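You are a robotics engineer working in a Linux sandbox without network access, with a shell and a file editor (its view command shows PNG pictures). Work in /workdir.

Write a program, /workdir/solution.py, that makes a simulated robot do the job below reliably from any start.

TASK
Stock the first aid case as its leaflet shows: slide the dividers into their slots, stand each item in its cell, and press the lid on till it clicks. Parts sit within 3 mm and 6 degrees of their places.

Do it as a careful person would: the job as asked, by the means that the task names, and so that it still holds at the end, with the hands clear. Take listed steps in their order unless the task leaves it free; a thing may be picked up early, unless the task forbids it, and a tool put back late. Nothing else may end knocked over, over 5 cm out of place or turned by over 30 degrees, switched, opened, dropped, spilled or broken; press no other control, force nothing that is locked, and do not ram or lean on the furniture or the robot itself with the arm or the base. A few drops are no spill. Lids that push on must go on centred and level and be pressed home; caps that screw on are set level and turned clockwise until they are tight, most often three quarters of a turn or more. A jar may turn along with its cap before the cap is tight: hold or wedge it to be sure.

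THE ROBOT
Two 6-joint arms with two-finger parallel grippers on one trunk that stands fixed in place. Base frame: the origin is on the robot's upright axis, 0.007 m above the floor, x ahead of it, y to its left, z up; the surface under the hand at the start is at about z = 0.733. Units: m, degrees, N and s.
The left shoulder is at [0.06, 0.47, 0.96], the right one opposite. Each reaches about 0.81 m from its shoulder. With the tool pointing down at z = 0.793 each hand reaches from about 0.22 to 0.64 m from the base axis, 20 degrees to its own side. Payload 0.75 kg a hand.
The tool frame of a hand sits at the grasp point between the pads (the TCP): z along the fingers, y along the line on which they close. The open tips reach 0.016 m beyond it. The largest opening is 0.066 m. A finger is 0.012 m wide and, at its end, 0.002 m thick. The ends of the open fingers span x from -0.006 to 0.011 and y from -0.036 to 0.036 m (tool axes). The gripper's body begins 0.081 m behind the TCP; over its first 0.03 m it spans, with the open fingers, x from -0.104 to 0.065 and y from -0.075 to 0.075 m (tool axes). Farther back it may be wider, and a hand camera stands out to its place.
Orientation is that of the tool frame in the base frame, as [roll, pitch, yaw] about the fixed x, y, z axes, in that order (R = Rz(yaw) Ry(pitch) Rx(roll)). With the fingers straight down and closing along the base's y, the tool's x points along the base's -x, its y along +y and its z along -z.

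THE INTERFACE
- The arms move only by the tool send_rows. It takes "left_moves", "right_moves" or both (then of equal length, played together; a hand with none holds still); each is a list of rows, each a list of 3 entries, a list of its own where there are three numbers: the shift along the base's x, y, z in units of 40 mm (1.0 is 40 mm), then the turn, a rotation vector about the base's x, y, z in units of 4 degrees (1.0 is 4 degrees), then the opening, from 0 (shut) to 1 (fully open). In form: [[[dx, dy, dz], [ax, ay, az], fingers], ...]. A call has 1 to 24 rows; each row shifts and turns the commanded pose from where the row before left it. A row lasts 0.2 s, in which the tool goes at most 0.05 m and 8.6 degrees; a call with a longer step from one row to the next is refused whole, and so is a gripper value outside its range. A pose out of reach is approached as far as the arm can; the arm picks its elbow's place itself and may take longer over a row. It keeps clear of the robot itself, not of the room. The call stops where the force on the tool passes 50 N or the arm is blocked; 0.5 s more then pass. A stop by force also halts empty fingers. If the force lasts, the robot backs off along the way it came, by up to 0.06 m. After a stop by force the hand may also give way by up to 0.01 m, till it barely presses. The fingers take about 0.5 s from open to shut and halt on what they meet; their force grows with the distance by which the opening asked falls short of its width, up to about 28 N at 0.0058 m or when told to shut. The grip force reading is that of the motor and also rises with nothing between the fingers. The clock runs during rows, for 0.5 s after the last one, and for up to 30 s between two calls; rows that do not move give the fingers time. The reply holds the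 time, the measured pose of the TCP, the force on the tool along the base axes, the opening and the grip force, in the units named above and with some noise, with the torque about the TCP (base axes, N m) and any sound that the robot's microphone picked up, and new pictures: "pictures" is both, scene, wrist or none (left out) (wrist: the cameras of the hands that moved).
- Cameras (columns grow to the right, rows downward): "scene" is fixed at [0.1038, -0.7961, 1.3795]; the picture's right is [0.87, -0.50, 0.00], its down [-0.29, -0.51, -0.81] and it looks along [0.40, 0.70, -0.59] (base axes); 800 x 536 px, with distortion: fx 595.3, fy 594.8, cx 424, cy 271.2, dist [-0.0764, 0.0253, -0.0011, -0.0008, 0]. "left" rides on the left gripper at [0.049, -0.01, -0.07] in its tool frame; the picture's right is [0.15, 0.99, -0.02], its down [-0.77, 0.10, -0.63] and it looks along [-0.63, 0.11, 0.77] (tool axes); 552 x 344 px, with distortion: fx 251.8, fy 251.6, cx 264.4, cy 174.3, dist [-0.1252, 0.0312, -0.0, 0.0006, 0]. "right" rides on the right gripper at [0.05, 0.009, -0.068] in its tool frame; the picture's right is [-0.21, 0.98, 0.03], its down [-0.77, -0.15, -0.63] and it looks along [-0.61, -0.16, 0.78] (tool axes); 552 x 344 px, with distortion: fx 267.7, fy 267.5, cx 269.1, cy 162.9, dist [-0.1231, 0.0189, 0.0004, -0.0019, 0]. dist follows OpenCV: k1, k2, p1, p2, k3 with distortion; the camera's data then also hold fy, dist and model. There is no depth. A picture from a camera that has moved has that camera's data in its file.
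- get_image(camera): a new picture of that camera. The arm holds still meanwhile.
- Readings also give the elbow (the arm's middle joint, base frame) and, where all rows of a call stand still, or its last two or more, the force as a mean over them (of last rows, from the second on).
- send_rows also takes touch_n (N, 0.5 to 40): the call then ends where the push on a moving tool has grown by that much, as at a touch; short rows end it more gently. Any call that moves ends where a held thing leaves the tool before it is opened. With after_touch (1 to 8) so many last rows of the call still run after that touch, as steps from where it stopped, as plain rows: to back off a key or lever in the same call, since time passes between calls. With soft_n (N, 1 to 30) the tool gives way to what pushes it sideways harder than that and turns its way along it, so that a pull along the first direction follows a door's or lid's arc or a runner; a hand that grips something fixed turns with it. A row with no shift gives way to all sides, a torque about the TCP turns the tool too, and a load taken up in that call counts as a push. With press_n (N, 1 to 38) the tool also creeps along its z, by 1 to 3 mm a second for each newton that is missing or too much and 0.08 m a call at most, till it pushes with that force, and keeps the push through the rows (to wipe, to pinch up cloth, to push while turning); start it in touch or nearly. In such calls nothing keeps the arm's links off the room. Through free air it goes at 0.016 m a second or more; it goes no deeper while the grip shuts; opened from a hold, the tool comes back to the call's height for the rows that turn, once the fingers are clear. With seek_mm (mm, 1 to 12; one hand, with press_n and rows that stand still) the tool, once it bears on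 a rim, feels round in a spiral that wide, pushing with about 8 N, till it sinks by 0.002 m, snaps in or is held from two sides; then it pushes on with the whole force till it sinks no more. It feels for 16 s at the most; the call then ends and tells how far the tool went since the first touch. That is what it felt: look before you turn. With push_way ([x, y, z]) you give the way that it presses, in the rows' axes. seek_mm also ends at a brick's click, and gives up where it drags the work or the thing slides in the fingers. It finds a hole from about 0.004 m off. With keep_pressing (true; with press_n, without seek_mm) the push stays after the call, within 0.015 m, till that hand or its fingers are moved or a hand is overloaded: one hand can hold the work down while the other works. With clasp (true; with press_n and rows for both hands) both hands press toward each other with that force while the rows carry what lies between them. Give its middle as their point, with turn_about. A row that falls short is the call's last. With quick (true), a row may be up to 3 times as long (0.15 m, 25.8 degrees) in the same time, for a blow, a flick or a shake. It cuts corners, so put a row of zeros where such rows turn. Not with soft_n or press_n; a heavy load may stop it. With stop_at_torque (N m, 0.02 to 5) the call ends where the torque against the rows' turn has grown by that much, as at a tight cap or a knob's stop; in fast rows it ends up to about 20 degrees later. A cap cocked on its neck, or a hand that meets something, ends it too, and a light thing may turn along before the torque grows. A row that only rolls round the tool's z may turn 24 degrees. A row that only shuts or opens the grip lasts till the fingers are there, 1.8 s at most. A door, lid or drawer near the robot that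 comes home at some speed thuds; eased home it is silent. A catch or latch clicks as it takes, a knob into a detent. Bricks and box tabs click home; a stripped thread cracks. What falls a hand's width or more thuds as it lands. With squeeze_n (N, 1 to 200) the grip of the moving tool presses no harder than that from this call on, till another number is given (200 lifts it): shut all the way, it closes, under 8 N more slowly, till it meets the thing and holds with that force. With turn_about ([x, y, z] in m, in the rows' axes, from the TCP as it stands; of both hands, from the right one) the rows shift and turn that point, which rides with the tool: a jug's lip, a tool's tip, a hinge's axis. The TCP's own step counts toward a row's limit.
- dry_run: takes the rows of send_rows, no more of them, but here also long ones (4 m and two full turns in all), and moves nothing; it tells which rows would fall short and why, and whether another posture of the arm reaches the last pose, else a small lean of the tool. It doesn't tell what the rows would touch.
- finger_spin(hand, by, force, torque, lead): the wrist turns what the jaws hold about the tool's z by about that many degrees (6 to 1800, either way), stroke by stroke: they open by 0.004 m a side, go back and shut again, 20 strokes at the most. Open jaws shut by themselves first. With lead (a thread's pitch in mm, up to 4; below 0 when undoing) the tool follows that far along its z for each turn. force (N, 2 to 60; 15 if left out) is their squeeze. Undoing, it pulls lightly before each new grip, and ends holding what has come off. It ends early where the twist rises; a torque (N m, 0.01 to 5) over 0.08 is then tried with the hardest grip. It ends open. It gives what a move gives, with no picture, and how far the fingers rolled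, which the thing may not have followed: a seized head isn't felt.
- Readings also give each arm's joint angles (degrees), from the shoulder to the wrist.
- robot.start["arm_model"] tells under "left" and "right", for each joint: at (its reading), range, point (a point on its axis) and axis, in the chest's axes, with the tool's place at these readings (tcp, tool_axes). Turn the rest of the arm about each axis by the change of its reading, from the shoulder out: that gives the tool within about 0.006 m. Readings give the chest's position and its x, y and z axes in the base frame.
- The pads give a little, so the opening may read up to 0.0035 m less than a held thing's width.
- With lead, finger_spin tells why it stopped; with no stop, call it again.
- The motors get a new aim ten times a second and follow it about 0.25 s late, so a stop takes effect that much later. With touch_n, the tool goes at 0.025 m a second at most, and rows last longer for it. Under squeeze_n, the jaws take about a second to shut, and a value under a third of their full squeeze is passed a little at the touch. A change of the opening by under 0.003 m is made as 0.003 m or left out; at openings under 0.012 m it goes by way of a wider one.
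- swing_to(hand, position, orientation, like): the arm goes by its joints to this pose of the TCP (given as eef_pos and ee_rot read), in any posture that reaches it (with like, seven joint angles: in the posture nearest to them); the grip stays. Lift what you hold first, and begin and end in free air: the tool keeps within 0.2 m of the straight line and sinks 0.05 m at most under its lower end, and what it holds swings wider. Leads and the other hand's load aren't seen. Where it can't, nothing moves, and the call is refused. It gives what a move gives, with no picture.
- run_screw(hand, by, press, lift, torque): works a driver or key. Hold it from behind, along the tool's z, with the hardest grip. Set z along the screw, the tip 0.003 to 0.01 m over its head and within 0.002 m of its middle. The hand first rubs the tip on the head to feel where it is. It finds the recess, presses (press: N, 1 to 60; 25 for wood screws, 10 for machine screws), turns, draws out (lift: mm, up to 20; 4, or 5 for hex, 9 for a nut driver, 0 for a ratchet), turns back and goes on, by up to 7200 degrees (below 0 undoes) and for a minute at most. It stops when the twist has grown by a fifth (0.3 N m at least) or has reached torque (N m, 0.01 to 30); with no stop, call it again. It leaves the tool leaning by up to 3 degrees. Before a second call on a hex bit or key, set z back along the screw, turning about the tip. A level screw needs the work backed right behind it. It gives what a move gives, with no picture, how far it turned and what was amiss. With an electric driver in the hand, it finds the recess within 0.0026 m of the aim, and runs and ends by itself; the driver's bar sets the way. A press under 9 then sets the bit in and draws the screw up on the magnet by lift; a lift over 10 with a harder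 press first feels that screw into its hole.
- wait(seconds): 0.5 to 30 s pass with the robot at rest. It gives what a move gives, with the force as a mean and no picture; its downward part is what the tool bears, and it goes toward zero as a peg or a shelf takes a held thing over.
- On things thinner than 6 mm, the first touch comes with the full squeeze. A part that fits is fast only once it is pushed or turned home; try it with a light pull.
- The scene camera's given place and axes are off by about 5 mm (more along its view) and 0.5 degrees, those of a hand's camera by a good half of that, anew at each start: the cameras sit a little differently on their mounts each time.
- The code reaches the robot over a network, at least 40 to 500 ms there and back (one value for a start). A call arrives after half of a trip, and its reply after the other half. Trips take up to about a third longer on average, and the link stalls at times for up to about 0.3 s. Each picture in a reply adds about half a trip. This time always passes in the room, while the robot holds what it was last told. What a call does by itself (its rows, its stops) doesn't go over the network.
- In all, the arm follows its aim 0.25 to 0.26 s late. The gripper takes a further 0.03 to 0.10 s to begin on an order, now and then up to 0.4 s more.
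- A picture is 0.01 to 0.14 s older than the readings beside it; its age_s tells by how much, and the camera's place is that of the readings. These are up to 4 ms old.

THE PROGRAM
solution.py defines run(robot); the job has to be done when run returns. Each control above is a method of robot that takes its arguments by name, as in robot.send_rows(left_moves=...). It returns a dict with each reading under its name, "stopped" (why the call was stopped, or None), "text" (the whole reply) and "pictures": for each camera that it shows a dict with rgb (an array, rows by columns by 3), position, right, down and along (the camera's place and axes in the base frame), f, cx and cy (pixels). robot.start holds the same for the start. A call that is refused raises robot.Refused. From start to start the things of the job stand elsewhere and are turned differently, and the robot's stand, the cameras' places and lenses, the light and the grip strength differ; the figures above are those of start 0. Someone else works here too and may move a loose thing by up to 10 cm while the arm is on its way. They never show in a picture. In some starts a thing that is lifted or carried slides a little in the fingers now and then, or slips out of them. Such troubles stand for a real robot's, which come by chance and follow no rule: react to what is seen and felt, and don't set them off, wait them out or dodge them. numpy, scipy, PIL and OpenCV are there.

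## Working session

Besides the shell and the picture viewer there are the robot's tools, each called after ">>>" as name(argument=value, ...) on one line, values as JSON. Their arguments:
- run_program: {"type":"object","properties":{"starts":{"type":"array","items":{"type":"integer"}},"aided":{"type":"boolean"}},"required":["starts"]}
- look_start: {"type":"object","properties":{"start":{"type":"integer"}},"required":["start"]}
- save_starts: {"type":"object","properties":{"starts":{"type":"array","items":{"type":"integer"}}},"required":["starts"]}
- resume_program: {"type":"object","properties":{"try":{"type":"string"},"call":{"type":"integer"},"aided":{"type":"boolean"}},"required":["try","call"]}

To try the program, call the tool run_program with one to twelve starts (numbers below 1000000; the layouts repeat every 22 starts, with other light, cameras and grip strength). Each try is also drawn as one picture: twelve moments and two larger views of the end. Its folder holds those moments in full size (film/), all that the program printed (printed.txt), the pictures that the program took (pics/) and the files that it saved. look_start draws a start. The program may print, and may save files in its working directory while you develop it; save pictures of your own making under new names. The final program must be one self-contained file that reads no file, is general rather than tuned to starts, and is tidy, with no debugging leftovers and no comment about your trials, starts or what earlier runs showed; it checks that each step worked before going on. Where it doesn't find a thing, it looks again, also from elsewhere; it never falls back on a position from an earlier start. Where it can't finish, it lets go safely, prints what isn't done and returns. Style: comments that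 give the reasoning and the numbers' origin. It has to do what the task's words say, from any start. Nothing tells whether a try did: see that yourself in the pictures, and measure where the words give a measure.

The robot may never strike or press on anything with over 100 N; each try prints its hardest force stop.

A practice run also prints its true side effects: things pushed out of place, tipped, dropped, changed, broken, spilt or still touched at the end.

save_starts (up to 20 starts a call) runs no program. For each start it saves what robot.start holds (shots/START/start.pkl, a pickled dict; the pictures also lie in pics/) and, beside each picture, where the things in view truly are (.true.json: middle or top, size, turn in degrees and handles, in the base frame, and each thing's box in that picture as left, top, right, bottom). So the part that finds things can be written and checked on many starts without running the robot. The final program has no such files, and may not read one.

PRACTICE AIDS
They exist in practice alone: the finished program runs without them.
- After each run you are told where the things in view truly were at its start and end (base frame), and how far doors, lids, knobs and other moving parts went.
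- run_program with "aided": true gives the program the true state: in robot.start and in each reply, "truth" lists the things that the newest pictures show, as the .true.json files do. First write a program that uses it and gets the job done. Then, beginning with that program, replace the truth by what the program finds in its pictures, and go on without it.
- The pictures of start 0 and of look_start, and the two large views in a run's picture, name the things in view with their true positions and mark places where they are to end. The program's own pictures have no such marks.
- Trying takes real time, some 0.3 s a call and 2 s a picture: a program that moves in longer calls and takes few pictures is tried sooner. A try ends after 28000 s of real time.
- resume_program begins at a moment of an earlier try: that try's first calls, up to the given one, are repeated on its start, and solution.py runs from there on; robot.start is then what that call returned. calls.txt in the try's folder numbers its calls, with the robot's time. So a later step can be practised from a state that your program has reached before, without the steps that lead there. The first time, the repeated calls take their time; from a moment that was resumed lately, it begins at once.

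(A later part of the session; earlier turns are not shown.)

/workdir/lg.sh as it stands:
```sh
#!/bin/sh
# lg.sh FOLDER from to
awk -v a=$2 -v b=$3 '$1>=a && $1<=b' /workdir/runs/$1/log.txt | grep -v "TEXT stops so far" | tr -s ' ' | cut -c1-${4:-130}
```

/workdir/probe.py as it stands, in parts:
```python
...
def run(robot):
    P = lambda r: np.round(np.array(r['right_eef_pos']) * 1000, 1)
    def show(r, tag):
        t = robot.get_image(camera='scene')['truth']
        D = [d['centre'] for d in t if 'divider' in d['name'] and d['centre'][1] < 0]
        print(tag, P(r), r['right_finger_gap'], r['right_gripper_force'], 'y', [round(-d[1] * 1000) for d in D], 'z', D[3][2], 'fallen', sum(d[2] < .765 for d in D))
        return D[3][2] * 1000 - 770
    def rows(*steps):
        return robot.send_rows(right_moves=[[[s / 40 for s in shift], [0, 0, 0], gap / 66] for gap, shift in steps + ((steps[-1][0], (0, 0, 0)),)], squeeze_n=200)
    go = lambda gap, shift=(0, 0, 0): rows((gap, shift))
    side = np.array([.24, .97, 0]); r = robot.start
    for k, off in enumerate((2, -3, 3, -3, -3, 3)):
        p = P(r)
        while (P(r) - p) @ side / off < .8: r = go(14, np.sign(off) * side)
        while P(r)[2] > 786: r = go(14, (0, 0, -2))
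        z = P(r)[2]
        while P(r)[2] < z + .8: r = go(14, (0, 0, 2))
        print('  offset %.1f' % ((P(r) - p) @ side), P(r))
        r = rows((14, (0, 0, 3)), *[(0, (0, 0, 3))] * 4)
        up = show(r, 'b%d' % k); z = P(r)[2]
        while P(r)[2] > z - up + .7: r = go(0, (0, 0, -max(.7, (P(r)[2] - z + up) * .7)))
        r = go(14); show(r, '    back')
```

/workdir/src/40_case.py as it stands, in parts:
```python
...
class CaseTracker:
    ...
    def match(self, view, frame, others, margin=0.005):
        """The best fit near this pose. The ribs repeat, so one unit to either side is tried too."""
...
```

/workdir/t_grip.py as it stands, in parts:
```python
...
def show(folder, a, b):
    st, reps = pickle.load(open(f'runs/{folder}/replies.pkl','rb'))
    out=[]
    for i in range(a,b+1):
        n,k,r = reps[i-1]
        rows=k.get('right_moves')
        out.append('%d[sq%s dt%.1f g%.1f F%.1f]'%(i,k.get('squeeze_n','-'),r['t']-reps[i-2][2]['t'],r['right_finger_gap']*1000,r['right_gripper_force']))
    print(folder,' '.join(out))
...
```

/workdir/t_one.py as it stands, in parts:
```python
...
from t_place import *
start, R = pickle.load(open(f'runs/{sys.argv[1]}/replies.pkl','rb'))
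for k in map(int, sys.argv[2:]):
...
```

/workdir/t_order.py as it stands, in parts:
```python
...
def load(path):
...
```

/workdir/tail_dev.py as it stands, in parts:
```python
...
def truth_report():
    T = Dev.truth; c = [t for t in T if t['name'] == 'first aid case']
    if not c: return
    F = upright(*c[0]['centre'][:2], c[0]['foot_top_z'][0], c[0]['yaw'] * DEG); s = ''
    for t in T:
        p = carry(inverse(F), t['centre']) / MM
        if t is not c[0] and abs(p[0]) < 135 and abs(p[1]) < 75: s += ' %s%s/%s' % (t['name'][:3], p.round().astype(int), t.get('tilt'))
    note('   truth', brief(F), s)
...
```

```bash
cd /workdir && cat t_jolt.py; python3 t_jolt.py 062 2>&1 | tail -20; ./lg.sh 062_start331 160 200 150
```

```text
import pickle,sys,glob,re,numpy as np
from scipy.spatial.transform import Rotation
np.set_printoptions(precision=1,suppress=True,linewidth=200)
rows=[];names=[]
for f in sorted(sum((glob.glob(f'runs/{p}*/replies.pkl') for p in sys.argv[1:]),[])):
    s,R=pickle.load(open(f,'rb'))
    if s['t']>1: continue
    L=open(f.replace('replies.pkl','log.txt')).read().split('\n'); kind=None
    def D(k): return np.array([t['centre'] for t in R[k-1][2].get('truth',[]) if 'divider' in t['name']]).reshape(-1,3)*1000
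    for l in L:
        w=l.split()
        if len(w)<2: continue
        if w[1]=='take': kind=w[2]; side=w[3]
        if w[1] in('feel','settle','centre'): miss=np.array(l[l.index('[')+1:l.index(']')].split(),float); k0=int(w[0])
        if w[1]=='gap' and kind=='divider':
            kind=None; k1=int(w[0]); a,b=R[k0-1][2],R[k1-1][2]; M=Rotation.from_euler('xyz',a[side+'_ee_rot'],degrees=True).as_matrix(); p=np.array(a[side+'_eef_pos'])*1000
            A,B,C=D(k0),D(k1),D(k1+2)
            if not(len(A)==len(B)==len(C)>1): continue
            i=np.linalg.norm(A-p,axis=1).argmin(); o=(np.abs(A[:,2]-A[i,2])<.5)&(np.arange(len(A))!=i)
            if not o.any(): continue
            y=M[:,1]; rows.append([np.degrees(np.arccos(-M[2,2])),miss[:3]@y,(np.array(b[side+'_eef_pos'])*1000-p)@y,(B[i]-A[i])@y,(B-A)[o].mean(0)@y,(C-B)[o].mean(0)@y,o.sum(),miss[5]]); names.append(f.split('/')[1]+' %d'%k0)
rows=np.array(rows); print(len(rows),'lean miss handmove own tray_close tray_lift n yaw'); print(rows.mean(0),rows.std(0))
for n,r in zip(names,rows):
    if max(abs(r[4]),abs(r[5]))>.3: print(n,r)
print('own vs miss+move: residual sd',np.std(rows[:,3]-rows[:,1]-rows[:,2]),'own>1.5:',(abs(rows[:,3])>1.5).sum())
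49 lean miss handmove own tray_close tray_lift n yaw
[21.9 -0.1  0.1 -0.2  0.1  0.   3.9 -0. ] [15.5  0.3  0.5  0.7  0.8  0.2  2.1  0.2]
062_start329 86 [32.2 -1.1  0.8  0.  -0.5 -0.9  6.   0.1]
062_start329 199 [26.   0.3 -0.3 -0.2 -1.   1.   1.   0.1]
062_start331 127 [44.7 -0.2  0.6  0.   5.6  0.   5.  -0.3]
own vs miss+move: residual sd 0.4179509542880141 own>1.5: 1
160 half 14.6 [ 0.8 0.1 1.5 0. -0.3 0.2]
161 down 30.0 [ 0.5 0.8 1. 0.1 -0.1 0.1]
161 weight 0.04
164 fit case (465.6 94.3 743.0 y-38.0 t0.1) s0.77 c0.97 n413
164 surprise 1.1
164 fit after (99.6 34.9 5.9 y-0.1 t0.2) s0.81 c0.87 n30
164 SEAT divider [-0.5 -0.2 -0.1 0.1 -0.1 -0.1] s0.81 c0.87
164 truth case divider [99.7 34.8 28. ] tilt 0 yaw 0 mine [99.5 34.9 27.7] tilt 0.2 yaw -0.1
165 fit case (465.3 95.3 742.6 y-37.9 t0.4) s0.77 c0.95 n395
165 surprise 1.4
165 fit after (99.9 35.3 5.9 y-0.3 t0.7) s0.84 c0.94 n122
165 SEAT divider [-0.3 0.4 -0.1 -0.6 -0.4 -0.3] s0.84 c0.94
165 truth case divider [99.7 34.8 28. ] tilt 0 yaw 0 mine [99.7 35.5 27.7] tilt 0.7 yaw -0.3
165 CHECKPOINT 15 cpu 57
167 take divider right (515.0 -248.1 745.5 y-80.9 t0.0) cost 1.9 tip [ 0. 0. 30.] axis [ 0. 42.3 -90.6]
168 fit before (516.5 -249.2 744.2 y99.3 t0.3) s0.87 c0.95 n134
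168 shift [ 1.6 -1.1 -1.3 -0.3 -0.1 0.2]
170 fit before (515.8 -248.7 744.9 y99.2 t0.3) s0.79 c0.91 n212
170 shift [-0.7 0.5 0.7 0.1 0. -0.1]
171 feel [ 0.5 -0.2 0.5 -0. -0.1 0. ]
172 centre [ 0.3 -0.7 0.2 -0.1 0. -0. ] -0.8
174 centre [-0.5 0.7 0.2 0.2 -0. 0. ] 0.8
176 centre [-0.4 -0.7 -0.6 0.1 0.1 -0.5] -0.6
178 centre [-0.7 -0.1 0.1 0.1 0.1 -0.2] 0.1
181 gap 2.1 32.7
184 fit held (384.8 73.6 806.4 y-37.3 t9.1) s0.84 c0.94 n151
184 in hand [ 0.3 0.2 1.6 1. -0.3 0.2]
184 fit case (464.9 94.0 742.1 y-37.8 t0.0) s0.72 c0.93 n556
184 surprise 0.6
185 fit held (385.5 112.7 794.0 y-37.9 t8.9) s0.84 c0.97 n154
185 in hand [-0.1 -0.3 0.8 0.7 0.2 -0.1]
185 fit near (464.8 94.1 741.7 y-37.9 t0.0) s0.65 c0.94 n497
185 truth case divider [-74.6 -39.3 73. ] tilt 7 yaw 0 mine [-74.1 -37.4 73.8] tilt 8.9 yaw 0.0
187 corner 5.6 [ 0.3 0.9 3.5 0.2 -0.1 0.2]
188 half 13.1 [ 1.5 1. 3.1 0.4 -0.2 -0. ]
189 down 29.5 [ 0.9 1.1 1.6 0.2 -0.2 0.1]
189 weight 0.04
192 fit case (464.1 93.9 741.8 y-37.5 t0.1) s0.79 c0.95 n381
192 surprise 0.7
192 fit after (-76.6 -33.8 6.0 y2.1 t1.8) s0.78 c0.95 n85
192 SEAT divider [-0.9 1.1 0. 0.4 1.8 2.1] s0.78 c0.95
192 truth case divider [-76.1 -33.6 28. ] tilt 0 yaw -1 mine [-75.9 -34. 27.9] tilt 1.8 yaw 2.1
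193 fit case (463.7 94.3 741.7 y-37.4 t0.2) s0.81 c0.95 n325
193 surprise 0.8
193 fit after (-75.0 -34.0 6.3 y-0.3 t0.3) s0.79 c0.84 n162
193 SEAT divider [ 0. 1.1 0.3 0.2 0.2 -0.3] s0.79 c0.84
193 truth case divider [-76.1 -33.6 28. ] tilt 0 yaw -1 mine [-75. -34. 28.1] tilt 0.3 yaw -0.3
193 CHECKPOINT 14 cpu 59
193 take divider right (449.1 -138.4 745.0 y-83.6 t0.0) cost 2.0 tip [ 0. 0. 36.] axis [ 0. 42.3 -90.6]
194 fit before (450.0 -140.9 745.3 y93.1 t11.8) s0.47 c0.68 n57
194 shift [ 0.8 -2.5 0.3 -11.7 -1. -3.3]
196 fit before (449.1 -142.8 746.3 y92.3 t11.8) s0.34 c0.74 n201
196 shift [-0.8 -1.9 1. -0. 0. -0.8]
196 MISHAP the divider is not where it was
196 CHECKPOINT 14 cpu 60
198 SEARCH ['divider'] [ 445.8 -129.8 853.2]
```

```bash
cd /workdir && cat > t_dv.py <<'E'
"""t_dv.py FOLDER a b: dividers outside of the case: changes per call"""
import pickle, numpy as np, sys
st, reps = pickle.load(open(f'runs/{sys.argv[1]}/replies.pkl','rb'))
last=None
for i in range(int(sys.argv[2]),min(len(reps),int(sys.argv[3]))+1):
    n,k,r = reps[i-1]
    T=r.get('truth') or []
    c=[t for t in T if t['name']=='first aid case']
    d=[(tuple((np.array(t['centre'])*1000).round().astype(int).tolist()),t.get('tilt'),t.get('yaw')) for t in T if 'divider' in t['name'] and (not c or np.linalg.norm(np.subtract(t['centre'],c[0]['centre']))>.14)]
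    s=' '.join('%s/t%s/y%s'%x for x in d).replace(', ',',')
    print(i,'sq',k.get('squeeze_n','-'),np.round(np.array(r['right_eef_pos'])*1000,1),'g%.1f F%.0f'%(r['right_finger_gap']*1000,r['right_gripper_force']),np.round(r['right_force']), s if s!=last else '=')
    last=s
E
python3 t_dv.py 062_start331 119 133; ./lg.sh 062_start331 115 131 150
```

```text
119 sq 200 [432.2 -73.5 807. ] g65.9 F0 [-6. -9.  5.] (451,-140,770)/t0/y96.0 (449,-166,770)/t0/y86.0 (454,-275,770)/t0/y107.0 (497,-115,770)/t0/y76.0 (517,-250,770)/t0/y99.0 (509,-313,770)/t0/y77.0
120 sq - [ 490.6 -117.6  826.1] g13.8 F0 [ 8. 11. -6.] =
121 sq - [ 490.5 -117.3  810. ] g13.8 F0 [-6. -7.  5.] =
122 sq - [ 489.6 -116.8  788.9] g13.8 F0 [-6. -9.  4.] =
123 sq - [ 488.8 -117.1  788.4] g13.8 F0 [ 0.  0. -2.] =
124 sq - [ 489.6 -115.3  789.9] g13.8 F0 [-6. -8.  4.] =
125 sq - [ 488.5 -115.4  789. ] g13.8 F0 [-4. -5. -1.] =
126 sq - [ 488.9 -116.6  789.6] g13.8 F0 [-6. -8.  5.] =
127 sq - [ 489.  -116.8  789.8] g13.8 F0 [ 2.  2. -1.] =
128 sq 5 [ 489.1 -116.2  789.7] g2.7 F6 [ 2.  5. -1.] (451,-132,754)/t75/y92.0 (449,-147,754)/t77/y92.0 (454,-274,770)/t0/y107.0 (497,-115,770)/t0/y76.0 (517,-249,770)/t0/y99.0 (509,-313,770)/t0/y77.0
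129 sq 5 [ 489.1 -116.2  789.7] g2.7 F7 [ 3.  5. -0.] =
130 sq 200 [ 489.1 -116.2  789.7] g2.1 F33 [3. 5. 0.] (451,-132,754)/t75/y92.0 (449,-147,754)/t77/y92.0 (453,-274,770)/t0/y107.0 (497,-115,770)/t0/y76.0 (517,-249,770)/t0/y99.0 (509,-313,770)/t0/y77.0
131 sq - [ 489.1 -115.5  802. ] g2.1 F33 [ 8.  9. -8.] (451,-132,754)/t75/y92.0 (449,-147,754)/t77/y92.0 (453,-274,770)/t0/y107.0 (497,-114,782)/t0/y76.0 (517,-249,770)/t0/y99.0 (509,-313,770)/t0/y77.0
132 sq - [ 487.9 -116.8  827.1] g2.1 F33 [ 2.  2. -6.] (451,-132,754)/t75/y92.0 (449,-147,754)/t77/y92.0 (453,-274,770)/t0/y107.0 (496,-116,807)/t1/y76.0 (517,-249,770)/t0/y99.0 (509,-313,770)/t0/y77.0
133 sq - [521.4  79.1 844.5] g2.1 F33 [-6. -6.  4.] (451,-132,754)/t75/y92.0 (449,-147,754)/t77/y92.0 (453,-274,770)/t0/y107.0 (517,-249,770)/t0/y99.0 (509,-313,770)/t0/y77.0
115 fit case (465.6 95.8 742.0 y-37.6 t0.1) s0.79 c0.98 n486
115 surprise 0.8
115 fit after (-0.5 34.2 5.8 y-0.2 t0.3) s0.81 c0.98 n27
115 SEAT divider [-0.5 -0.8 -0.2 -0.2 0.1 -0.2] s0.81 c0.98
115 truth case divider [-0.7 35. 28. ] tilt 0 yaw 0 mine [-0.5 34.3 27.7] tilt 0.3 yaw -0.2
116 fit case (465.0 96.0 741.3 y-37.4 t0.2) s0.79 c0.98 n486
116 surprise 1.6
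116 fit after (-0.6 35.1 5.8 y0.1 t0.2) s0.85 c0.92 n89
116 SEAT divider [-0.5 0.1 -0.2 -0.1 0.2 0.1] s0.85 c0.92
116 truth case divider [-0.7 35. 28. ] tilt 0 yaw 0 mine [-0.5 35.2 27.7] tilt 0.2 yaw 0.1
116 CHECKPOINT 17 cpu 53
118 take divider right (495.0 -113.0 744.2 y-103.9 t0.0) cost 4.2 tip [ 0. 0. 30.] axis [ 0. 70.7 -70.7]
119 fit before (496.4 -117.5 743.9 y76.4 t0.3) s0.81 c0.89 n124
119 shift [ 1.5 -4.4 -0.4 -0.2 0.2 0.4]
121 fit before (495.0 -116.3 744.7 y76.4 t0.3) s0.82 c0.77 n213
121 shift [-1.5 1.2 0.8 -0. 0. -0. ]
122 feel [ 0.5 -0.2 -0.1 0.2 0. 0.1]
123 centre [-0.3 -0.5 -0.6 0.3 0.2 -0.1] -0.5
125 centre [-0.6 1.2 -0. 0.3 0.3 -0.2] 1.1
127 centre [-0.1 -0.2 0.8 0.2 -0.2 -0.3] -0.2
130 gap 2.1 33.2
```

```bash
cd /workdir && ./lg.sh 062_start331 196 900 150 | grep -v "surprise\|fit case\|fit divider" | head -90; tail -5 runs/062_start331/printed.txt
```

```text
196 fit before (449.1 -142.8 746.3 y92.3 t11.8) s0.34 c0.74 n201
196 shift [-0.8 -1.9 1. -0. 0. -0.8]
196 MISHAP the divider is not where it was
196 CHECKPOINT 14 cpu 60
198 SEARCH ['divider'] [ 445.8 -129.8 853.2]
201 take divider right (367.2 -369.7 738.8 y5.3 t0.0) cost 3.1 tip [ 0. 0. 30.] axis [ 0. 42.3 -90.6]
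202 fit before (365.4 -373.2 738.2 y6.8 t11.9) s0.49 c0.93 n117
202 shift [ -1.8 -3.5 -0.6 1.3 -11.8 1.5]
204 fit before (365.3 -376.0 739.1 y6.8 t11.9) s0.44 c0.97 n153
204 shift [-0.1 -2.8 0.8 0. 0. -0. ]
205 settle [ 0.5 -0.4 -0.2 -0.1 -0.1 -0.1]
206 feel [-0.9 0.1 -1.1 -0. 0.1 -0.1]
207 centre [-1.2 -0.4 -1.5 -0.2 0.2 -0.2] 1.6
209 centre [ 0.9 0.3 0.5 -0.1 -0.3 0.1] -1.1
211 centre [ 0. 0.5 -0.8 -0.1 0.1 -0. ] 0.1
214 gap 0.0 23.1
214 MISHAP the fingers missed the divider
214 CHECKPOINT 14 cpu 79
216 SEARCH ['divider'] [ 356.9 -380.1 824. ]
219 station (499.8 94.1 742.1 y-25.4 t0.0) room [15. 22.5 28.5]
219 slide left (463.8 94.1 742.1 y-37.4 t0.0) (499.8 94.1 742.1 y-25.4 t0.0) grip [-109. 0. 34.] cost 0.7
224 feel [-0.3 -0.1 -1.6 0.1 0.3 0.1]
226 gap 0.0196
227 leg [-7.7 -4. -2.2] [-3.8 -1.3 -1.5 0.5 0.5 -1.6]
228 leg [-7. -4.1 -1.4] [-7.6 -4.6 -2.8 0.4 0.4 -2.6]
229 leg [-2.1 -0.8 -0.5] [-8.9 -4.7 -2.5 0.3 0.8 -3. ]
233 now (498.5 94.7 742.2 y-25.7 t0.0)
233 take divider right (451.6 -273.5 746.2 y-73.0 t0.2) cost 2.9 tip [ 0. 0. 30.] axis [ -0. -50. -86.6]
236 fit before (451.3 -274.6 745.8 y106.8 t0.6) s0.84 c0.82 n150
236 shift [-0.3 -1.1 -0.4 -0.7 -0.2 -0.2]
238 fit before (451.5 -274.2 746.0 y106.8 t0.5) s0.65 c0.81 n200
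238 shift [ 0.2 0.4 0.2 0. 0. -0. ]
239 feel [ 1.3 0.9 1. 0.3 -0.3 -0.2]
240 centre [ 2.1 1.3 2.5 0.2 -0.3 -0.1] 0.6
242 centre [ 2.8 1.5 3.7 0.2 -0.3 -0.1] 0.6
244 centre [ 1.1 -0.1 0.6 0.1 -0.1 0.2] -0.4
247 gap 2.1 33.0
251 fit held (460.3 34.2 804.9 y155.3 t9.3) s0.67 c0.88 n130
251 in hand [ 1.6 -0. 1. -1. -2.3 0.7]
252 fit held (463.9 74.2 791.3 y153.5 t8.3) s0.77 c0.96 n134
252 in hand [-1.3 0.1 -0.1 0.4 1.9 -0.9]
252 fit near (499.7 94.6 742.8 y-25.7 t0.3) s0.76 c0.96 n447
252 truth case divider [-24.1 -37.3 70. ] tilt 8 yaw -1 mine [-24. -36.6 70.3] tilt 8.0 yaw -0.8
254 corner 10.5 [-1. -0.7 -1.5 -0.3 0. -0. ]
255 half 14.1 [-0.2 1.2 2. -0.1 -0.3 0.2]
256 down 30.1 [-0.2 0.3 1.1 -0.2 -0.1 0.1]
256 weight 0.04
259 fit after (-25.3 -33.7 6.0 y-179.5 t0.8) s0.72 c0.76 n89
259 SEAT divider [-0.1 1.3 0. 0.1 0.7 0.5] s0.72 c0.76
259 truth case divider [-24.7 -34.7 28. ] tilt 0 yaw 0 mine [-25.1 -33.8 27.9] tilt 0.8 yaw 0.5
260 fit after (-24.7 -33.7 6.0 y179.8 t0.1) s0.79 c0.88 n146
260 SEAT divider [ 0.3 1.4 -0. -0.1 0.1 -0.2] s0.79 c0.88
260 truth case divider [-24.7 -34.7 28. ] tilt 0 yaw 0 mine [-24.7 -33.7 27.8] tilt 0.1 yaw -0.2
260 CHECKPOINT 13 cpu 101
260 take divider left (436.8 -186.3 765.0 y98.5 t68.0) cost 7.5 tip [ 0. 0. 37.] axis [ 34.2 0. -94. ]
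263 fit before (437.5 -179.4 763.1 y98.2 t79.9) s0.35 c0.52 n162
263 shift [ 0.7 6.9 -1.9 -11.8 -1.9 -0.4]
263 MISHAP the divider is not where it was
263 CHECKPOINT 13 cpu 102
265 SEARCH ['divider'] [ 439.9 -112.1 887.2]
269 take divider left (318.1 98.9 747.5 y-174.1 t7.4) cost 1.1 tip [ 0. 0. 30.] axis [ 0. 25.9 -96.6]
272 fit before (314.9 97.6 747.6 y8.5 t18.0) s0.60 c1.00 n64
272 shift [ -3.2 -1.4 0.1 1.6 -11.7 2.1]
274 fit before (313.1 100.0 747.8 y2.4 t18.0) s0.35 c0.97 n188
274 shift [-1.8 2.4 0.2 0. 0. -6.1]
274 MISHAP the divider is not where it was
274 CHECKPOINT 13 cpu 117
276 SEARCH ['divider'] [301.2 91.6 853.5]
279 take divider right (447.7 -169.3 746.3 y93.0 t78.4) cost 17.3 tip [ 0. 0. 37.] axis [ 98.5 0. -17.4]
282 fit before (447.8 -169.4 746.3 y93.3 t66.4) s0.68 c0.97 n133
282 shift [ 0. -0. 0. 12. 0.4 0.2]
284 fit before (447.6 -169.2 745.1 y92.9 t66.4) s0.65 c0.95 n190
284 shift [-0.2 0.2 -1.2 -0. -0. -0.4]
285 feel [ 0.5 -0.5 0.1 0.1 -0.2 0. ]
286 centre [-0. -1.4 -0.1 -0.1 -0.1 0.2] 0.0
289 gap 0.0 5.7
289 MISHAP the fingers missed the divider
289 CHECKPOINT 13 cpu 133
291 SEARCH ['divider'] [ 448.8 -136.6 816.9]
294 MISHAP no grip takes the divider to its place
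294 CHECKPOINT 13 cpu 150
294 SEARCH ['divider'] [ 445. -218.3 929.6]
297 MISHAP no grip takes the divider to its place
297 CHECKPOINT 13 cpu 170
297 SEARCH ['divider'] [ 429.9 -299.4 929.5]
300 take divider right (438.8 -175.8 772.0 y-104.9 t86.5) cost 16.4 tip [ 0. 0. 37.] axis [-99.6 0. -8.7]
302 fit before (440.5 -175.2 772.5 y76.5 t86.5) s0.29 c0.40 n152
302 shift [ 1.7 0.7 0.5 -0. 0. 1.3]
302 MISHAP the divider is not where it was
302 CHECKPOINT 13 cpu 189
Trying again, as no grip takes the divider to its place.
Trying again, as the divider is not where it was.
Trying again, as the fingers met something at the divider.
Not done, as the divider would not go into its place. Still to be put in place: divider, divider, elastic bandage, exam glove box, iodine bottle, cotton ball jar, cold spray can, alcohol wipe box, eye wash bottle, burn gel jar, bandage strip box, gauze pad box, lid.
calls 339 cpu 255
```

```bash
cd /workdir && cat src/45_plan.py | sed -n 1,130p
```

```text
# ----------------------------------------------------------------------------
# Planning: what the hand would touch, how to hold a part, and where to put the case
# ----------------------------------------------------------------------------

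class Terrain:
    """The heights of all that stands on the table. The hand comes from above, so that is enough."""

    CORNER, CELLS = np.array([0.0, -0.85]), (640, 1130)
    MARGINS = GRID * np.array([1, 2, 4, 8, 16])

    def __init__(self, ground, things):
        heights = np.full(self.CELLS, ground, np.float32)
        for window, tops in map(self.patch, things):
            heights[window] = np.maximum(heights[window], tops)
        self.bare, self.levels = heights <= np.float32(ground), []
        for growth in np.diff(self.MARGINS, prepend=0):
            disc = cv2.getStructuringElement(cv2.MORPH_ELLIPSE, (2 * round(growth / GRID) + 1,) * 2)
            heights = cv2.dilate(heights, disc) + np.float32(growth)
            self.levels.append(heights.ravel())

    @classmethod
    def cells(cls, points):
        return np.clip(((points[..., :2] - cls.CORNER) / GRID + 0.5).astype(int), 0, np.subtract(cls.CELLS, 1))

    @classmethod
    @functools.lru_cache(maxsize=64)
    def patch(cls, thing):
        cells = cls.cells(carry(thing.frame, thing.corners))
        window = tuple(map(slice, cells.min(0), cells.max(0) + 1))
        places = np.moveaxis(np.mgrid[window], 0, -1) * GRID + cls.CORNER - thing.place[:2]
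        rays = unit(np.dstack([places, np.full(places.shape[:2], -1000)]).reshape(-1, 3))
        eye = thing.place + 1000 * UP
        return window, (eye[2] - cast([thing], eye, rays)[0]).reshape(places.shape[:2])

    def distances(self):
        return (ndimage.distance_transform_edt(self.bare) - ndimage.distance_transform_edt(~self.bare)) * GRID

    def room(self, frames, points):
        """For each frame, how far these points of it are from all things, as seen from above."""
        cells = self.cells(points @ frames[:, :2, :3].swapaxes(1, 2) + frames[:, None, :2, 3])
        return self.distances[cells[..., 0], cells[..., 1]].min(1)

    def clearance(self, frames, points):
        """For each frame, the widest of the margins by which all these points of it stay clear."""
        frames = np.reshape(frames, (-1, 4, 4)).astype(np.float32)
        moved = (points.astype(np.float32) @ frames[:, :3, :3].swapaxes(1, 2) + frames[:, None, :3, 3]).reshape(-1, 3)
        cells, near = self.cells(moved) @ [self.CELLS[1], 1], np.arange(len(moved))
        out = np.full(len(frames), self.MARGINS[-1])
        for heights, less in zip(self.levels[::-1], [*self.MARGINS[-2::-1], 0]):
            near = near[moved[near, 2] < heights[cells[near]]]
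            out[near // len(points)] = less
        return out


def strain(arm, weight, tools):
    """How hard it is on the shoulder to hold this weight in each pose of the tool."""
    return weight * (np.maximum(arm.chain.lever(tools) - EASY_LEVER, 0) / 0.07) ** 2


def effort(arm, part, tools):
    """How awkward it is to hold the part in each pose of the tool; infinite out of reach.

    Upright holds are the surest, and what has been tried in vain is shunned.
    """
    lean, sideways = lean_of(tools), np.arcsin(np.clip(tools[..., 2, 1], -1, 1))
    out = np.full(lean.shape, np.inf)
    fair = (np.abs(lean) < 53 * DEG) & (np.abs(sideways) < 35 * DEG)
    if fair.any():
        tools = tools[fair]
        slack, roll = arm.chain.slack(tools), arm.chain.angles(tools)[:, 5]
        costs = np.exp(-np.abs(slack) / (6 * DEG)) + 0.3 * (roll / np.pi) ** 2 + strain(arm, part.weight, tools)
        for tried in arm.tried:
            costs += 1.5 * np.exp(-np.sum(((tools - tried) / [0.4, 0.4, 0.4, 0.05]) ** 2, (1, 2)))
        out[fair] = np.where(slack > 0, costs, np.inf)
    return out + (lean / (40 * DEG)) ** 2 + (sideways / (20 * DEG)) ** 2


def grip_costs(arm, part, frame, terrain):
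    """For each turn of the part at this pose and each grip, how awkward or cramped that is for the hand."""
    flat = np.ptp(carry(frame, part.corners)[:, 2]) < 10 * MM       # the fingers may then touch the ground
    tools = (raised(frame, 10 * MM * flat) @ part.turns)[:, None] @ part.grips
    costs = effort(arm, part, tools) + part.drawbacks / 2
    for opening in np.unique(part.openings):
        chosen = np.isfinite(costs) & (part.openings == opening)
        shut = part.widths[part.openings == opening].min() - part.kind.give
        with np.errstate(divide='ignore'):
            costs[chosen] += 2 * MM / terrain.clearance(tools[chosen], arm.skin(opening, shut))
    return costs


Move = collections.namedtuple('Move', 'cost arm thing origin grip width opening goal last')


def plan_move(arms, thing, goal, terrain, stops=()):
    """The first move on the thing's easiest way to the goal. It may be set down at stops to change the grip."""
    frames = [thing.frame, goal, *stops]
    costs = np.array([[grip_costs(arm, thing, frame, terrain) for arm in arms] for frame in frames])
    least = costs.min(2)
    totals, nexts = csgraph.dijkstra(np.array([(row + least).min((1, 2)) for row in least]) + 3,
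                                     indices=1, return_predecessors=True)
    after = max(nexts[0], 1)
    arm, grip = np.unravel_index((least[0] + least[after]).argmin(), least.shape[1:])
    origin, goal = (frames[end] @ thing.turns[costs[end, arm, :, grip].argmin()] for end in (0, after))
    return Move(totals[0], arms[arm], thing, origin, thing.grips[grip], thing.widths[grip],
                thing.openings[grip], goal, after == 1)


def free_places(table, trays, things, borders):
    """The roomiest level places, on the trays or between them."""
    rims, room = (Terrain(0, group).distances for group in (trays, things))
    places = np.moveaxis(np.indices(Terrain.CELLS), 0, -1) * GRID + Terrain.CORNER
    room = np.min([room, 1.5 * np.abs(rims), -1.5 * (places @ borders[:, :2].T + borders[:, 2]).max(2)], 0)
    room = np.minimum(room, 0.09) - 0.02 * places[..., 0]       # of equal ones, the nearest
    while room.max() > 0.04:
        cell = np.unravel_index(room.argmax(), room.shape)
        yield np.r_[places[cell], table + TRAY_FLOOR * (rims[cell] < 0)]
        room[np.linalg.norm(places - places[cell], axis=2) < 0.12] = 0


def part_way(origin, goals, share):
    """Upright poses that lie by this share on the way from the origin to each goal."""
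    yaws = yaw_of(origin) + share * wrap(np.arctan2(goals[..., 1, 0], goals[..., 0, 0]) - yaw_of(origin))
    out = origin + share * (goals - origin)
    out[..., :3, :3] = Rotation.from_rotvec(yaws[..., None] * UP).as_matrix()
    return out
```

```bash
cd /workdir && ls runs/062_start331/*all.jpg | head -8; python3 - <<'E'
import pickle, cv2, numpy as np
st, reps = pickle.load(open('/workdir/runs/062_start331/replies.pkl','rb'))
ims=[]
for i,(n,k,r) in enumerate(reps[:125],1):
    if 'right' in r['pictures'] and (19<=i<=23 or i in (119,121)):
        im=cv2.imdecode(r['pictures']['right']['rgb'],1)[...,::-1].copy()
        im=cv2.resize(im,None,fx=1.6,fy=1.6,interpolation=cv2.INTER_CUBIC); cv2.putText(im,str(i),(5,20),0,.7,(0,255,255),2); ims.append(im)
print(len(ims))
ims=ims[-6:]
while len(ims)%2: ims.append(ims[0]*0)
cv2.imwrite('/workdir/m.jpg',np.vstack([np.hstack(ims[i:i+2]) for i in range(0,len(ims),2)]))
E
```

```text
runs/062_start331/d023_015_all.jpg
runs/062_start331/d023_016_all.jpg
runs/062_start331/d023_017_all.jpg
runs/062_start331/d023_018_all.jpg
runs/062_start331/d028_019_all.jpg
runs/062_start331/d028_020_all.jpg
runs/062_start331/d028_021_all.jpg
runs/062_start331/d028_022_all.jpg
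7
```

View /workdir/m.jpg

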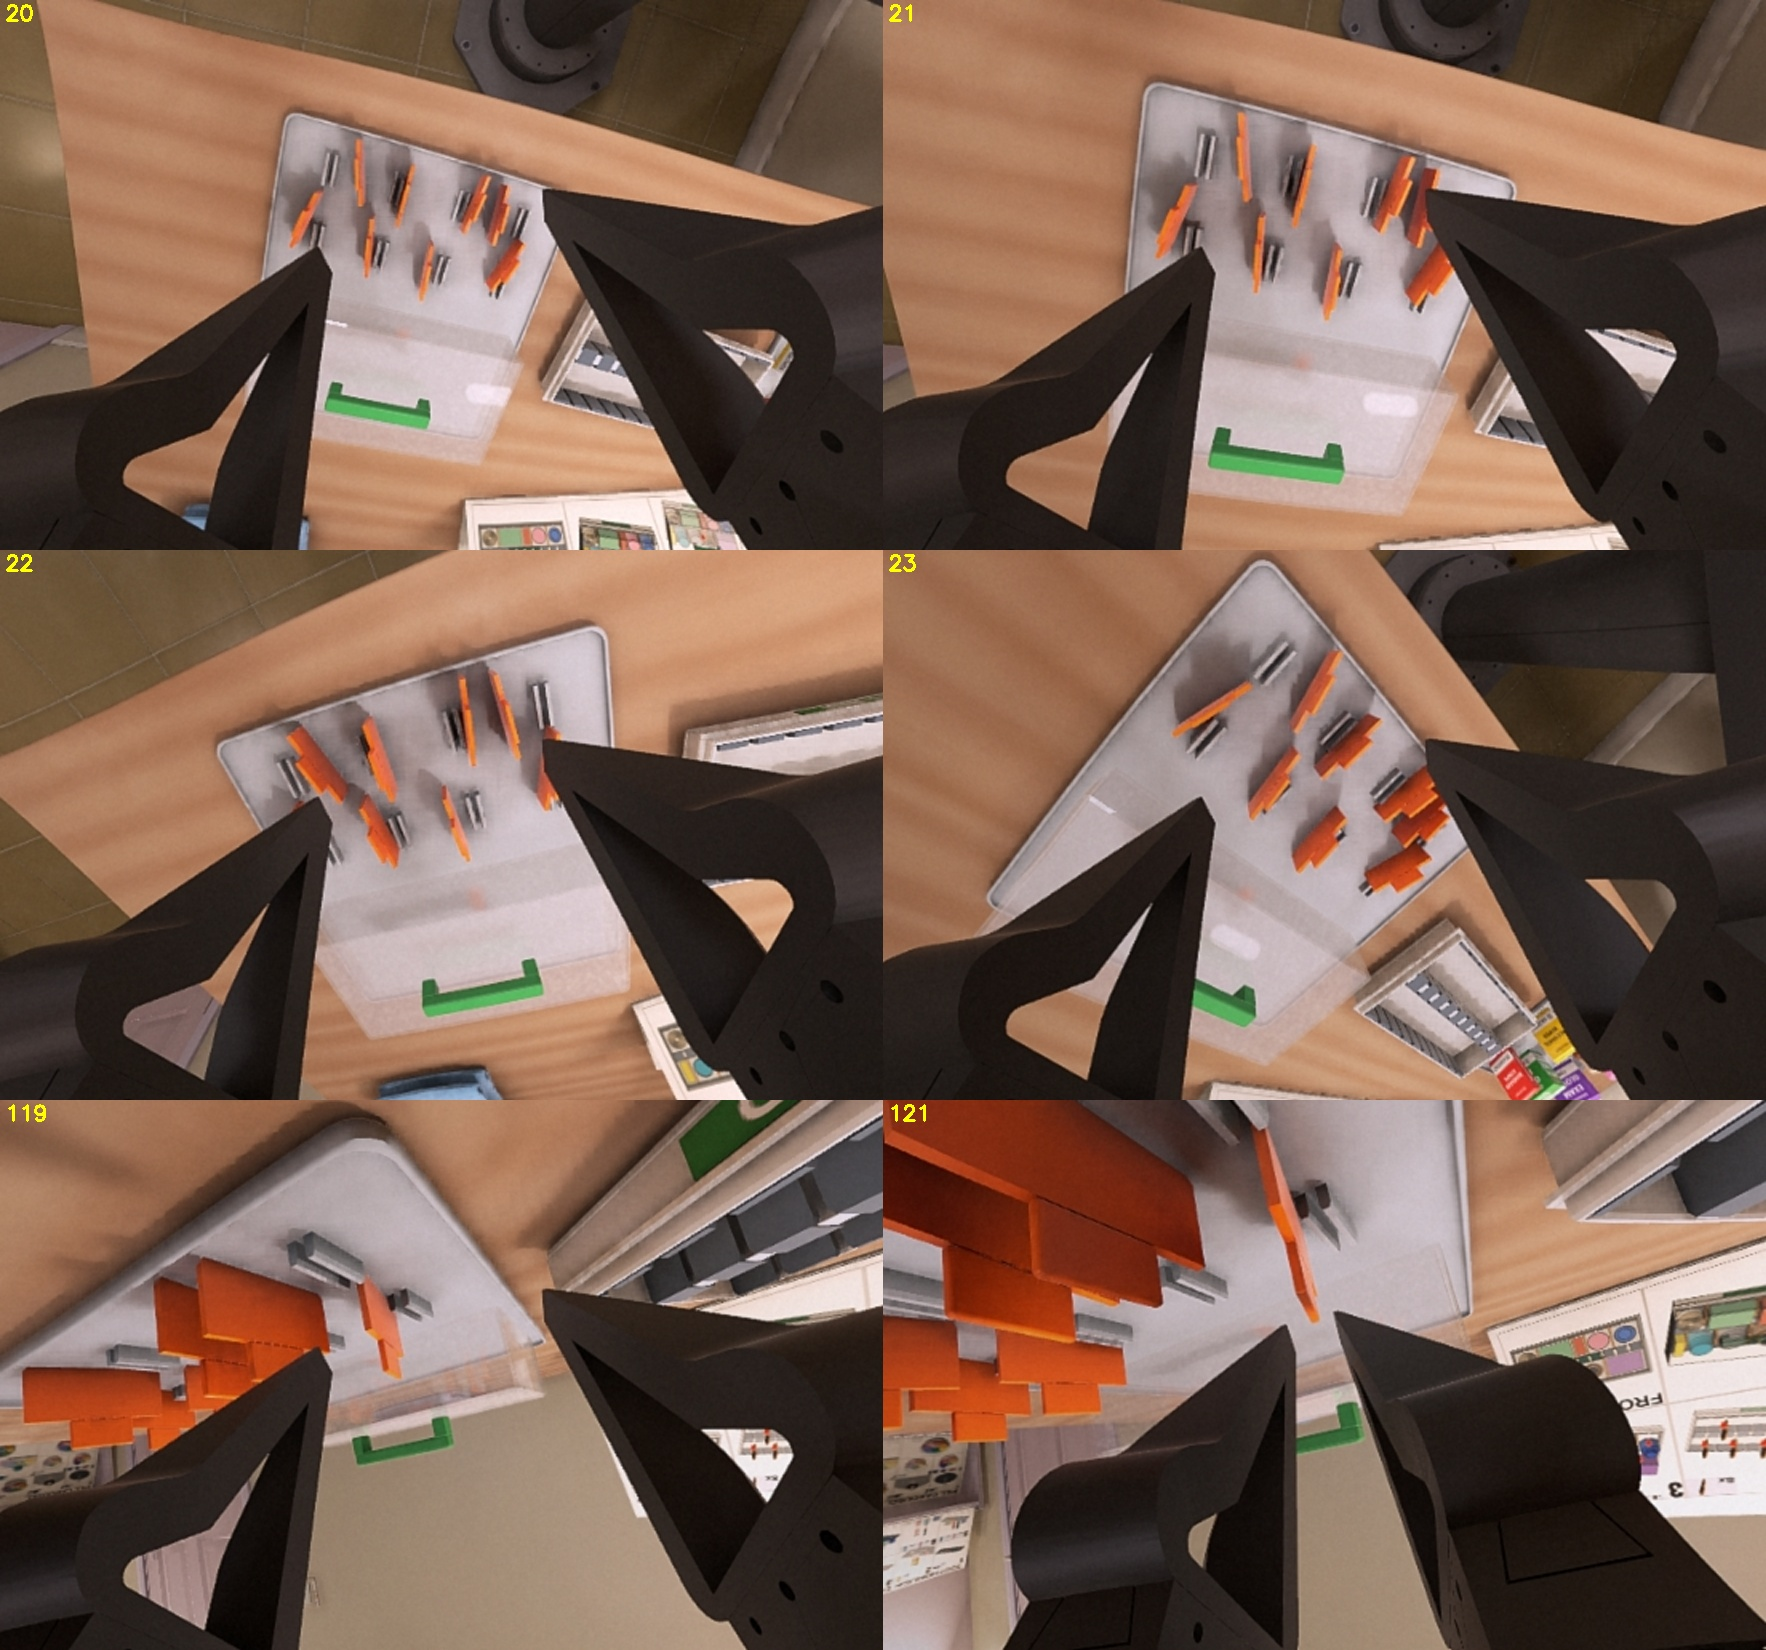

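```bash
cd /workdir && time python3 t_jolt.py 046 047 048 049 051 052 053 054 056 057 058 061 062 2>&1 | tail -40
```

```text
496 lean miss handmove own tray_close tray_lift n yaw
[18.5 -0.   0.1 -0.2 -0.  -0.   3.9 -0. ] [12.9  0.3  0.5  0.7  0.3  0.1  2.   0.2]
046_start132 150 [ 2.8 -0.2  0.1  0.  -0.5  0.   2.  -0. ]
046_start142 143 [ 1.3 -0.6  0.9  0.  -0.3  0.   3.   0.2]
046_start145 162 [23.6  0.4  0.   0.   0.  -0.5  2.   0.1]
046_start153 86 [32.3 -1.3  0.4 -0.1 -0.7 -0.4  6.   0.3]
047_start150 330 [10.3  0.2  0.6  0.  -0.5  0.   2.  -0.4]
047_start162 51 [30.4 -0.2  0.6  0.   0.  -0.5  7.   0.1]
047_start166 153 [21.1 -0.4  0.8 -1.  -0.3  0.   3.  -0.2]
048_start167 77 [16.5  0.2 -0.4  0.5  0.2  0.5  6.   0.3]
048_start168 96 [30.7 -0.1  0.3 -0.   0.   0.8  6.  -0.1]
048_start168 161 [10.7 -0.2  0.  -1.  -0.3  0.   3.  -0.3]
048_start171 165 [ 5.1 -0.1  0.5 -0.9 -0.9  0.   1.  -0.3]
049_start175 58 [17.9  0.4 -0.1  1.   0.9 -0.   7.   0.1]
049_start175 184 [26.7 -0.8  0.2 -1.  -2.1  0.   2.   0.3]
049_start175 207 [26.9 -0.3 -0.  -0.6 -1.   0.   1.  -0.3]
049_start181 177 [ 6.9 -0.4  0.1 -1.1  0.  -1.   2.   0. ]
049_start188 60 [47.2  0.2 -0.7 -1.  -0.7 -0.1  7.   0.1]
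051_start207 155 [ 1.7  0.3 -0.2 -0.  -0.3  0.   2.  -0.4]
053_start190 142 [11.  -0.2  0.  -1.  -0.7  0.   3.  -0.4]
053_start192 120 [35.9  0.4  0.3  0.9  0.5  0.   4.  -0.4]
053_start194 177 [ 9.8  0.2  0.1 -0.3  0.  -0.5  2.  -0.1]
054_start197 60 [12.6 -0.2  0.   0.   0.  -0.8  7.  -0. ]
054_start197 84 [32.3  0.3 -0.1  1.   0.2  1.   6.  -0.2]
054_start198 45 [22.4 -0.4  0.4 -1.  -0.4  0.   7.   0.2]
054_start198 200 [10.3 -0.  -0.1 -0.2  1.  -1.   1.  -0.1]
056_start300 153 [10.6 -0.4  0.  -1.1 -0.3  0.   3.  -0.2]
056_start302 125 [35.9  0.6  0.   1.6  0.5  0.   4.   0.2]
061_start314 112 [23.3 -0.5  0.  -1.   0.  -0.8  5.   0.1]
062_start329 86 [32.2 -1.1  0.8  0.  -0.5 -0.9  6.   0.1]
062_start329 199 [26.   0.3 -0.3 -0.2 -1.   1.   1.   0.1]
062_start331 127 [44.7 -0.2  0.6  0.   5.6  0.   5.  -0.3]
own vs miss+move: residual sd 0.4721005442774988 own>1.5: 14
real	0m9.876s
user	0m3.790s
sys	0m1.856s
```

```bash
cd /workdir && python3 - <<'E'
# how do inspections end: seats that neither pass nor are unseated
import glob,re,collections,numpy as np
def confirmed(s,c): return s>0.42 and c>np.interp(s,(0.42,0.6,0.72),(0.57,0.4,0.2))
n=0; D=[]
for f in sorted(glob.glob('runs/04[7-9]*/log.txt')+glob.glob('runs/0[56]*/log.txt')):
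    last={}
    for l in open(f):
        m=re.match(r'\s*(\d+)\s+SEAT (.*?) \[(.*)\] s(\S+) c(\S+)',l)
        if m: last.setdefault(m[2],[]).append((int(m[1]),float(m[4]),float(m[5])))
        elif 'CHECKPOINT' in l or ' take ' in l:
            for k,v in last.items():
                n+=1
                if k=='divider': D.append(v[-1][1:]+(len(v),))
                if not confirmed(*v[-1][1:]) or k=='divider' and v[-1][1]*v[-1][2]<.5: print(f.split('/')[1],k,v)
            last={}
print(n); D=np.array(D); print(len(D),np.percentile(D[:,0]*D[:,1],[0,.5,1,2,5,50]),collections.Counter(D[:,2]))
E
```

```text
047_start150 divider [(289, 0.85, 0.58)]
047_start160 divider [(185, 0.75, 0.65)]
047_start160 divider [(204, 0.68, 0.66)]
047_start162 divider [(66, 0.61, 0.62)]
047_start162 divider [(233, 0.71, 0.6)]
047_start163 divider [(66, 0.68, 0.61)]
047_start163 divider [(85, 0.72, 0.62)]
047_start163 divider [(205, 0.7, 0.55)]
047_start164 divider [(71, 0.66, 0.61)]
047_start164 divider [(220, 0.66, 0.56)]
047_start166 divider [(91, 0.7, 0.66)]
048_start169 divider [(72, 0.75, 0.81), (73, 0.68, 0.7)]
048_start173 divider [(157, 0.77, 0.61), (158, 0.72, 0.62)]
048_start173 divider [(181, 0.87, 0.65), (182, 0.79, 0.62)]
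048_start173 divider [(226, 0.81, 0.53), (227, 0.86, 0.54)]
051_start179 divider [(230, 0.77, 0.73), (231, 0.76, 0.62)]
051_start209 divider [(222, 0.76, 0.58), (223, 0.85, 0.57)]
052_start179 divider [(207, 0.66, 0.65), (208, 0.77, 0.59)]
052_start179 divider [(228, 0.69, 0.67), (229, 0.75, 0.6)]
052_start186 divider [(183, 0.86, 0.56), (184, 0.81, 0.57)]
052_start186 divider [(203, 0.8, 0.56), (204, 0.89, 0.55)]
052_start186 divider [(224, 0.75, 0.54), (225, 0.81, 0.53)]
053_start191 divider [(99, 0.9, 0.49), (100, 0.89, 0.54)]
053_start191 divider [(149, 0.86, 0.52), (150, 0.83, 0.57)]
053_start191 divider [(169, 0.89, 0.45), (170, 0.9, 0.48)]
054_start197 divider [(168, 0.68, 0.73), (169, 0.74, 0.65)]
062_start327 divider [(234, 0.79, 0.56), (235, 0.84, 0.59)]
062_start333 divider [(96, 0.77, 0.93), (97, 0.45, 0.44), (98, 0.46, 0.46)]
2058
566 [0.2116  0.38381 0.42208 0.44916 0.5022  0.6561 ] Counter({np.float64(2.0): 502, np.float64(1.0): 63, np.float64(3.0): 1})
```

```bash
cd /workdir && cat > t_still.py <<'E'
import pickle,sys,glob,re,numpy as np
from scipy.spatial.transform import Rotation
np.set_printoptions(precision=2,suppress=True,linewidth=200)
rows=[];G=[]
for f in sorted(sum((glob.glob(f'runs/{p}*/replies.pkl') for p in sys.argv[1:]),[])):
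    s,R=pickle.load(open(f,'rb'))
    if s['t']>1: continue
    kind=None
    for l in open(f.replace('replies.pkl','log.txt')):
        w=l.split()
        if len(w)<2: continue
        if w[1]=='take': kind=w[2]; side=w[3]
        if w[1]=='centre': k0=int(w[0]); lat=float(w[-1])
        if w[1]=='gap' and kind=='divider':
            kind=None; k1=int(w[0])
            if k1-k0!=3: continue
            y=Rotation.from_euler('xyz',R[k0-1][2][side+'_ee_rot'],degrees=True).as_matrix()[:,1]
            P=np.array([R[k-1][2][side+'_eef_pos'] for k in range(k0-1,k1+1)])@y*1000
            F=np.array([R[k-1][2][side+'_force'] for k in range(k0-1,k1+1)])@y
            rows.append(np.r_[np.diff(P),F,lat])
            G.append([R[k-1][2][side+q]*m for k in range(k0+1,k1+1) for q,m in (('_finger_gap',1000),('_gripper_force',1))]+[R[k-1][2]['t']-R[k-2][2]['t'] for k in range(k0+1,k1+1)])
rows=np.array(rows);G=np.array(G); print(len(rows)); print(rows.mean(0),rows.std(0)); print(np.corrcoef(rows.T)[:4])
print(np.percentile(np.abs(rows[:,:4]),[25,50,75,90,99],axis=0))
for lo,hi in ((0,5),(5,8),(8,12),(12,16),(16,20),(20,25),(25,40)):
    m=(G[:,3]>=lo)&(G[:,3]<hi); print(lo,hi,m.sum(),'stayed',(G[m,5]<G[m,3]+2).sum(), 'gap', G[m,2].mean() if m.any() else '')
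E
python3 t_still.py 046 047 048 049 051 052 053 054 056 057 058 061 062
```

```text
564
[-0.02  0.07 -0.01  0.02 -0.11  0.22  0.31  0.24  0.45 -0.03] [0.31 0.44 0.19 0.33 2.22 2.39 2.41 2.45 2.34 0.29]
[[ 1.   -0.25 -0.03 -0.03 -0.14  0.17  0.13  0.09  0.04  0.24]
 [-0.25  1.   -0.09 -0.27 -0.01 -0.21  0.19  0.15 -0.04 -0.11]
 [-0.03 -0.09  1.   -0.29 -0.03  0.01 -0.02  0.14 -0.04  0.05]
 [-0.03 -0.27 -0.29  1.   -0.05 -0.02 -0.12 -0.15  0.22 -0.01]]
[[0.08 0.08 0.   0.  ]
 [0.19 0.21 0.   0.08]
 [0.33 0.44 0.09 0.29]
 [0.49 0.76 0.2  0.51]
 [1.   1.4  0.95 1.32]]
0 5 11 stayed 2 gap 2.827272727272727
5 8 497 stayed 4 gap 2.7010060362173034
8 12 18 stayed 12 gap 2.5888888888888895
12 16 18 stayed 18 gap 2.3777777777777778
16 20 18 stayed 18 gap 2.2222222222222228
20 25 2 stayed 2 gap 0.0
25 40 0 stayed 0 gap 
```

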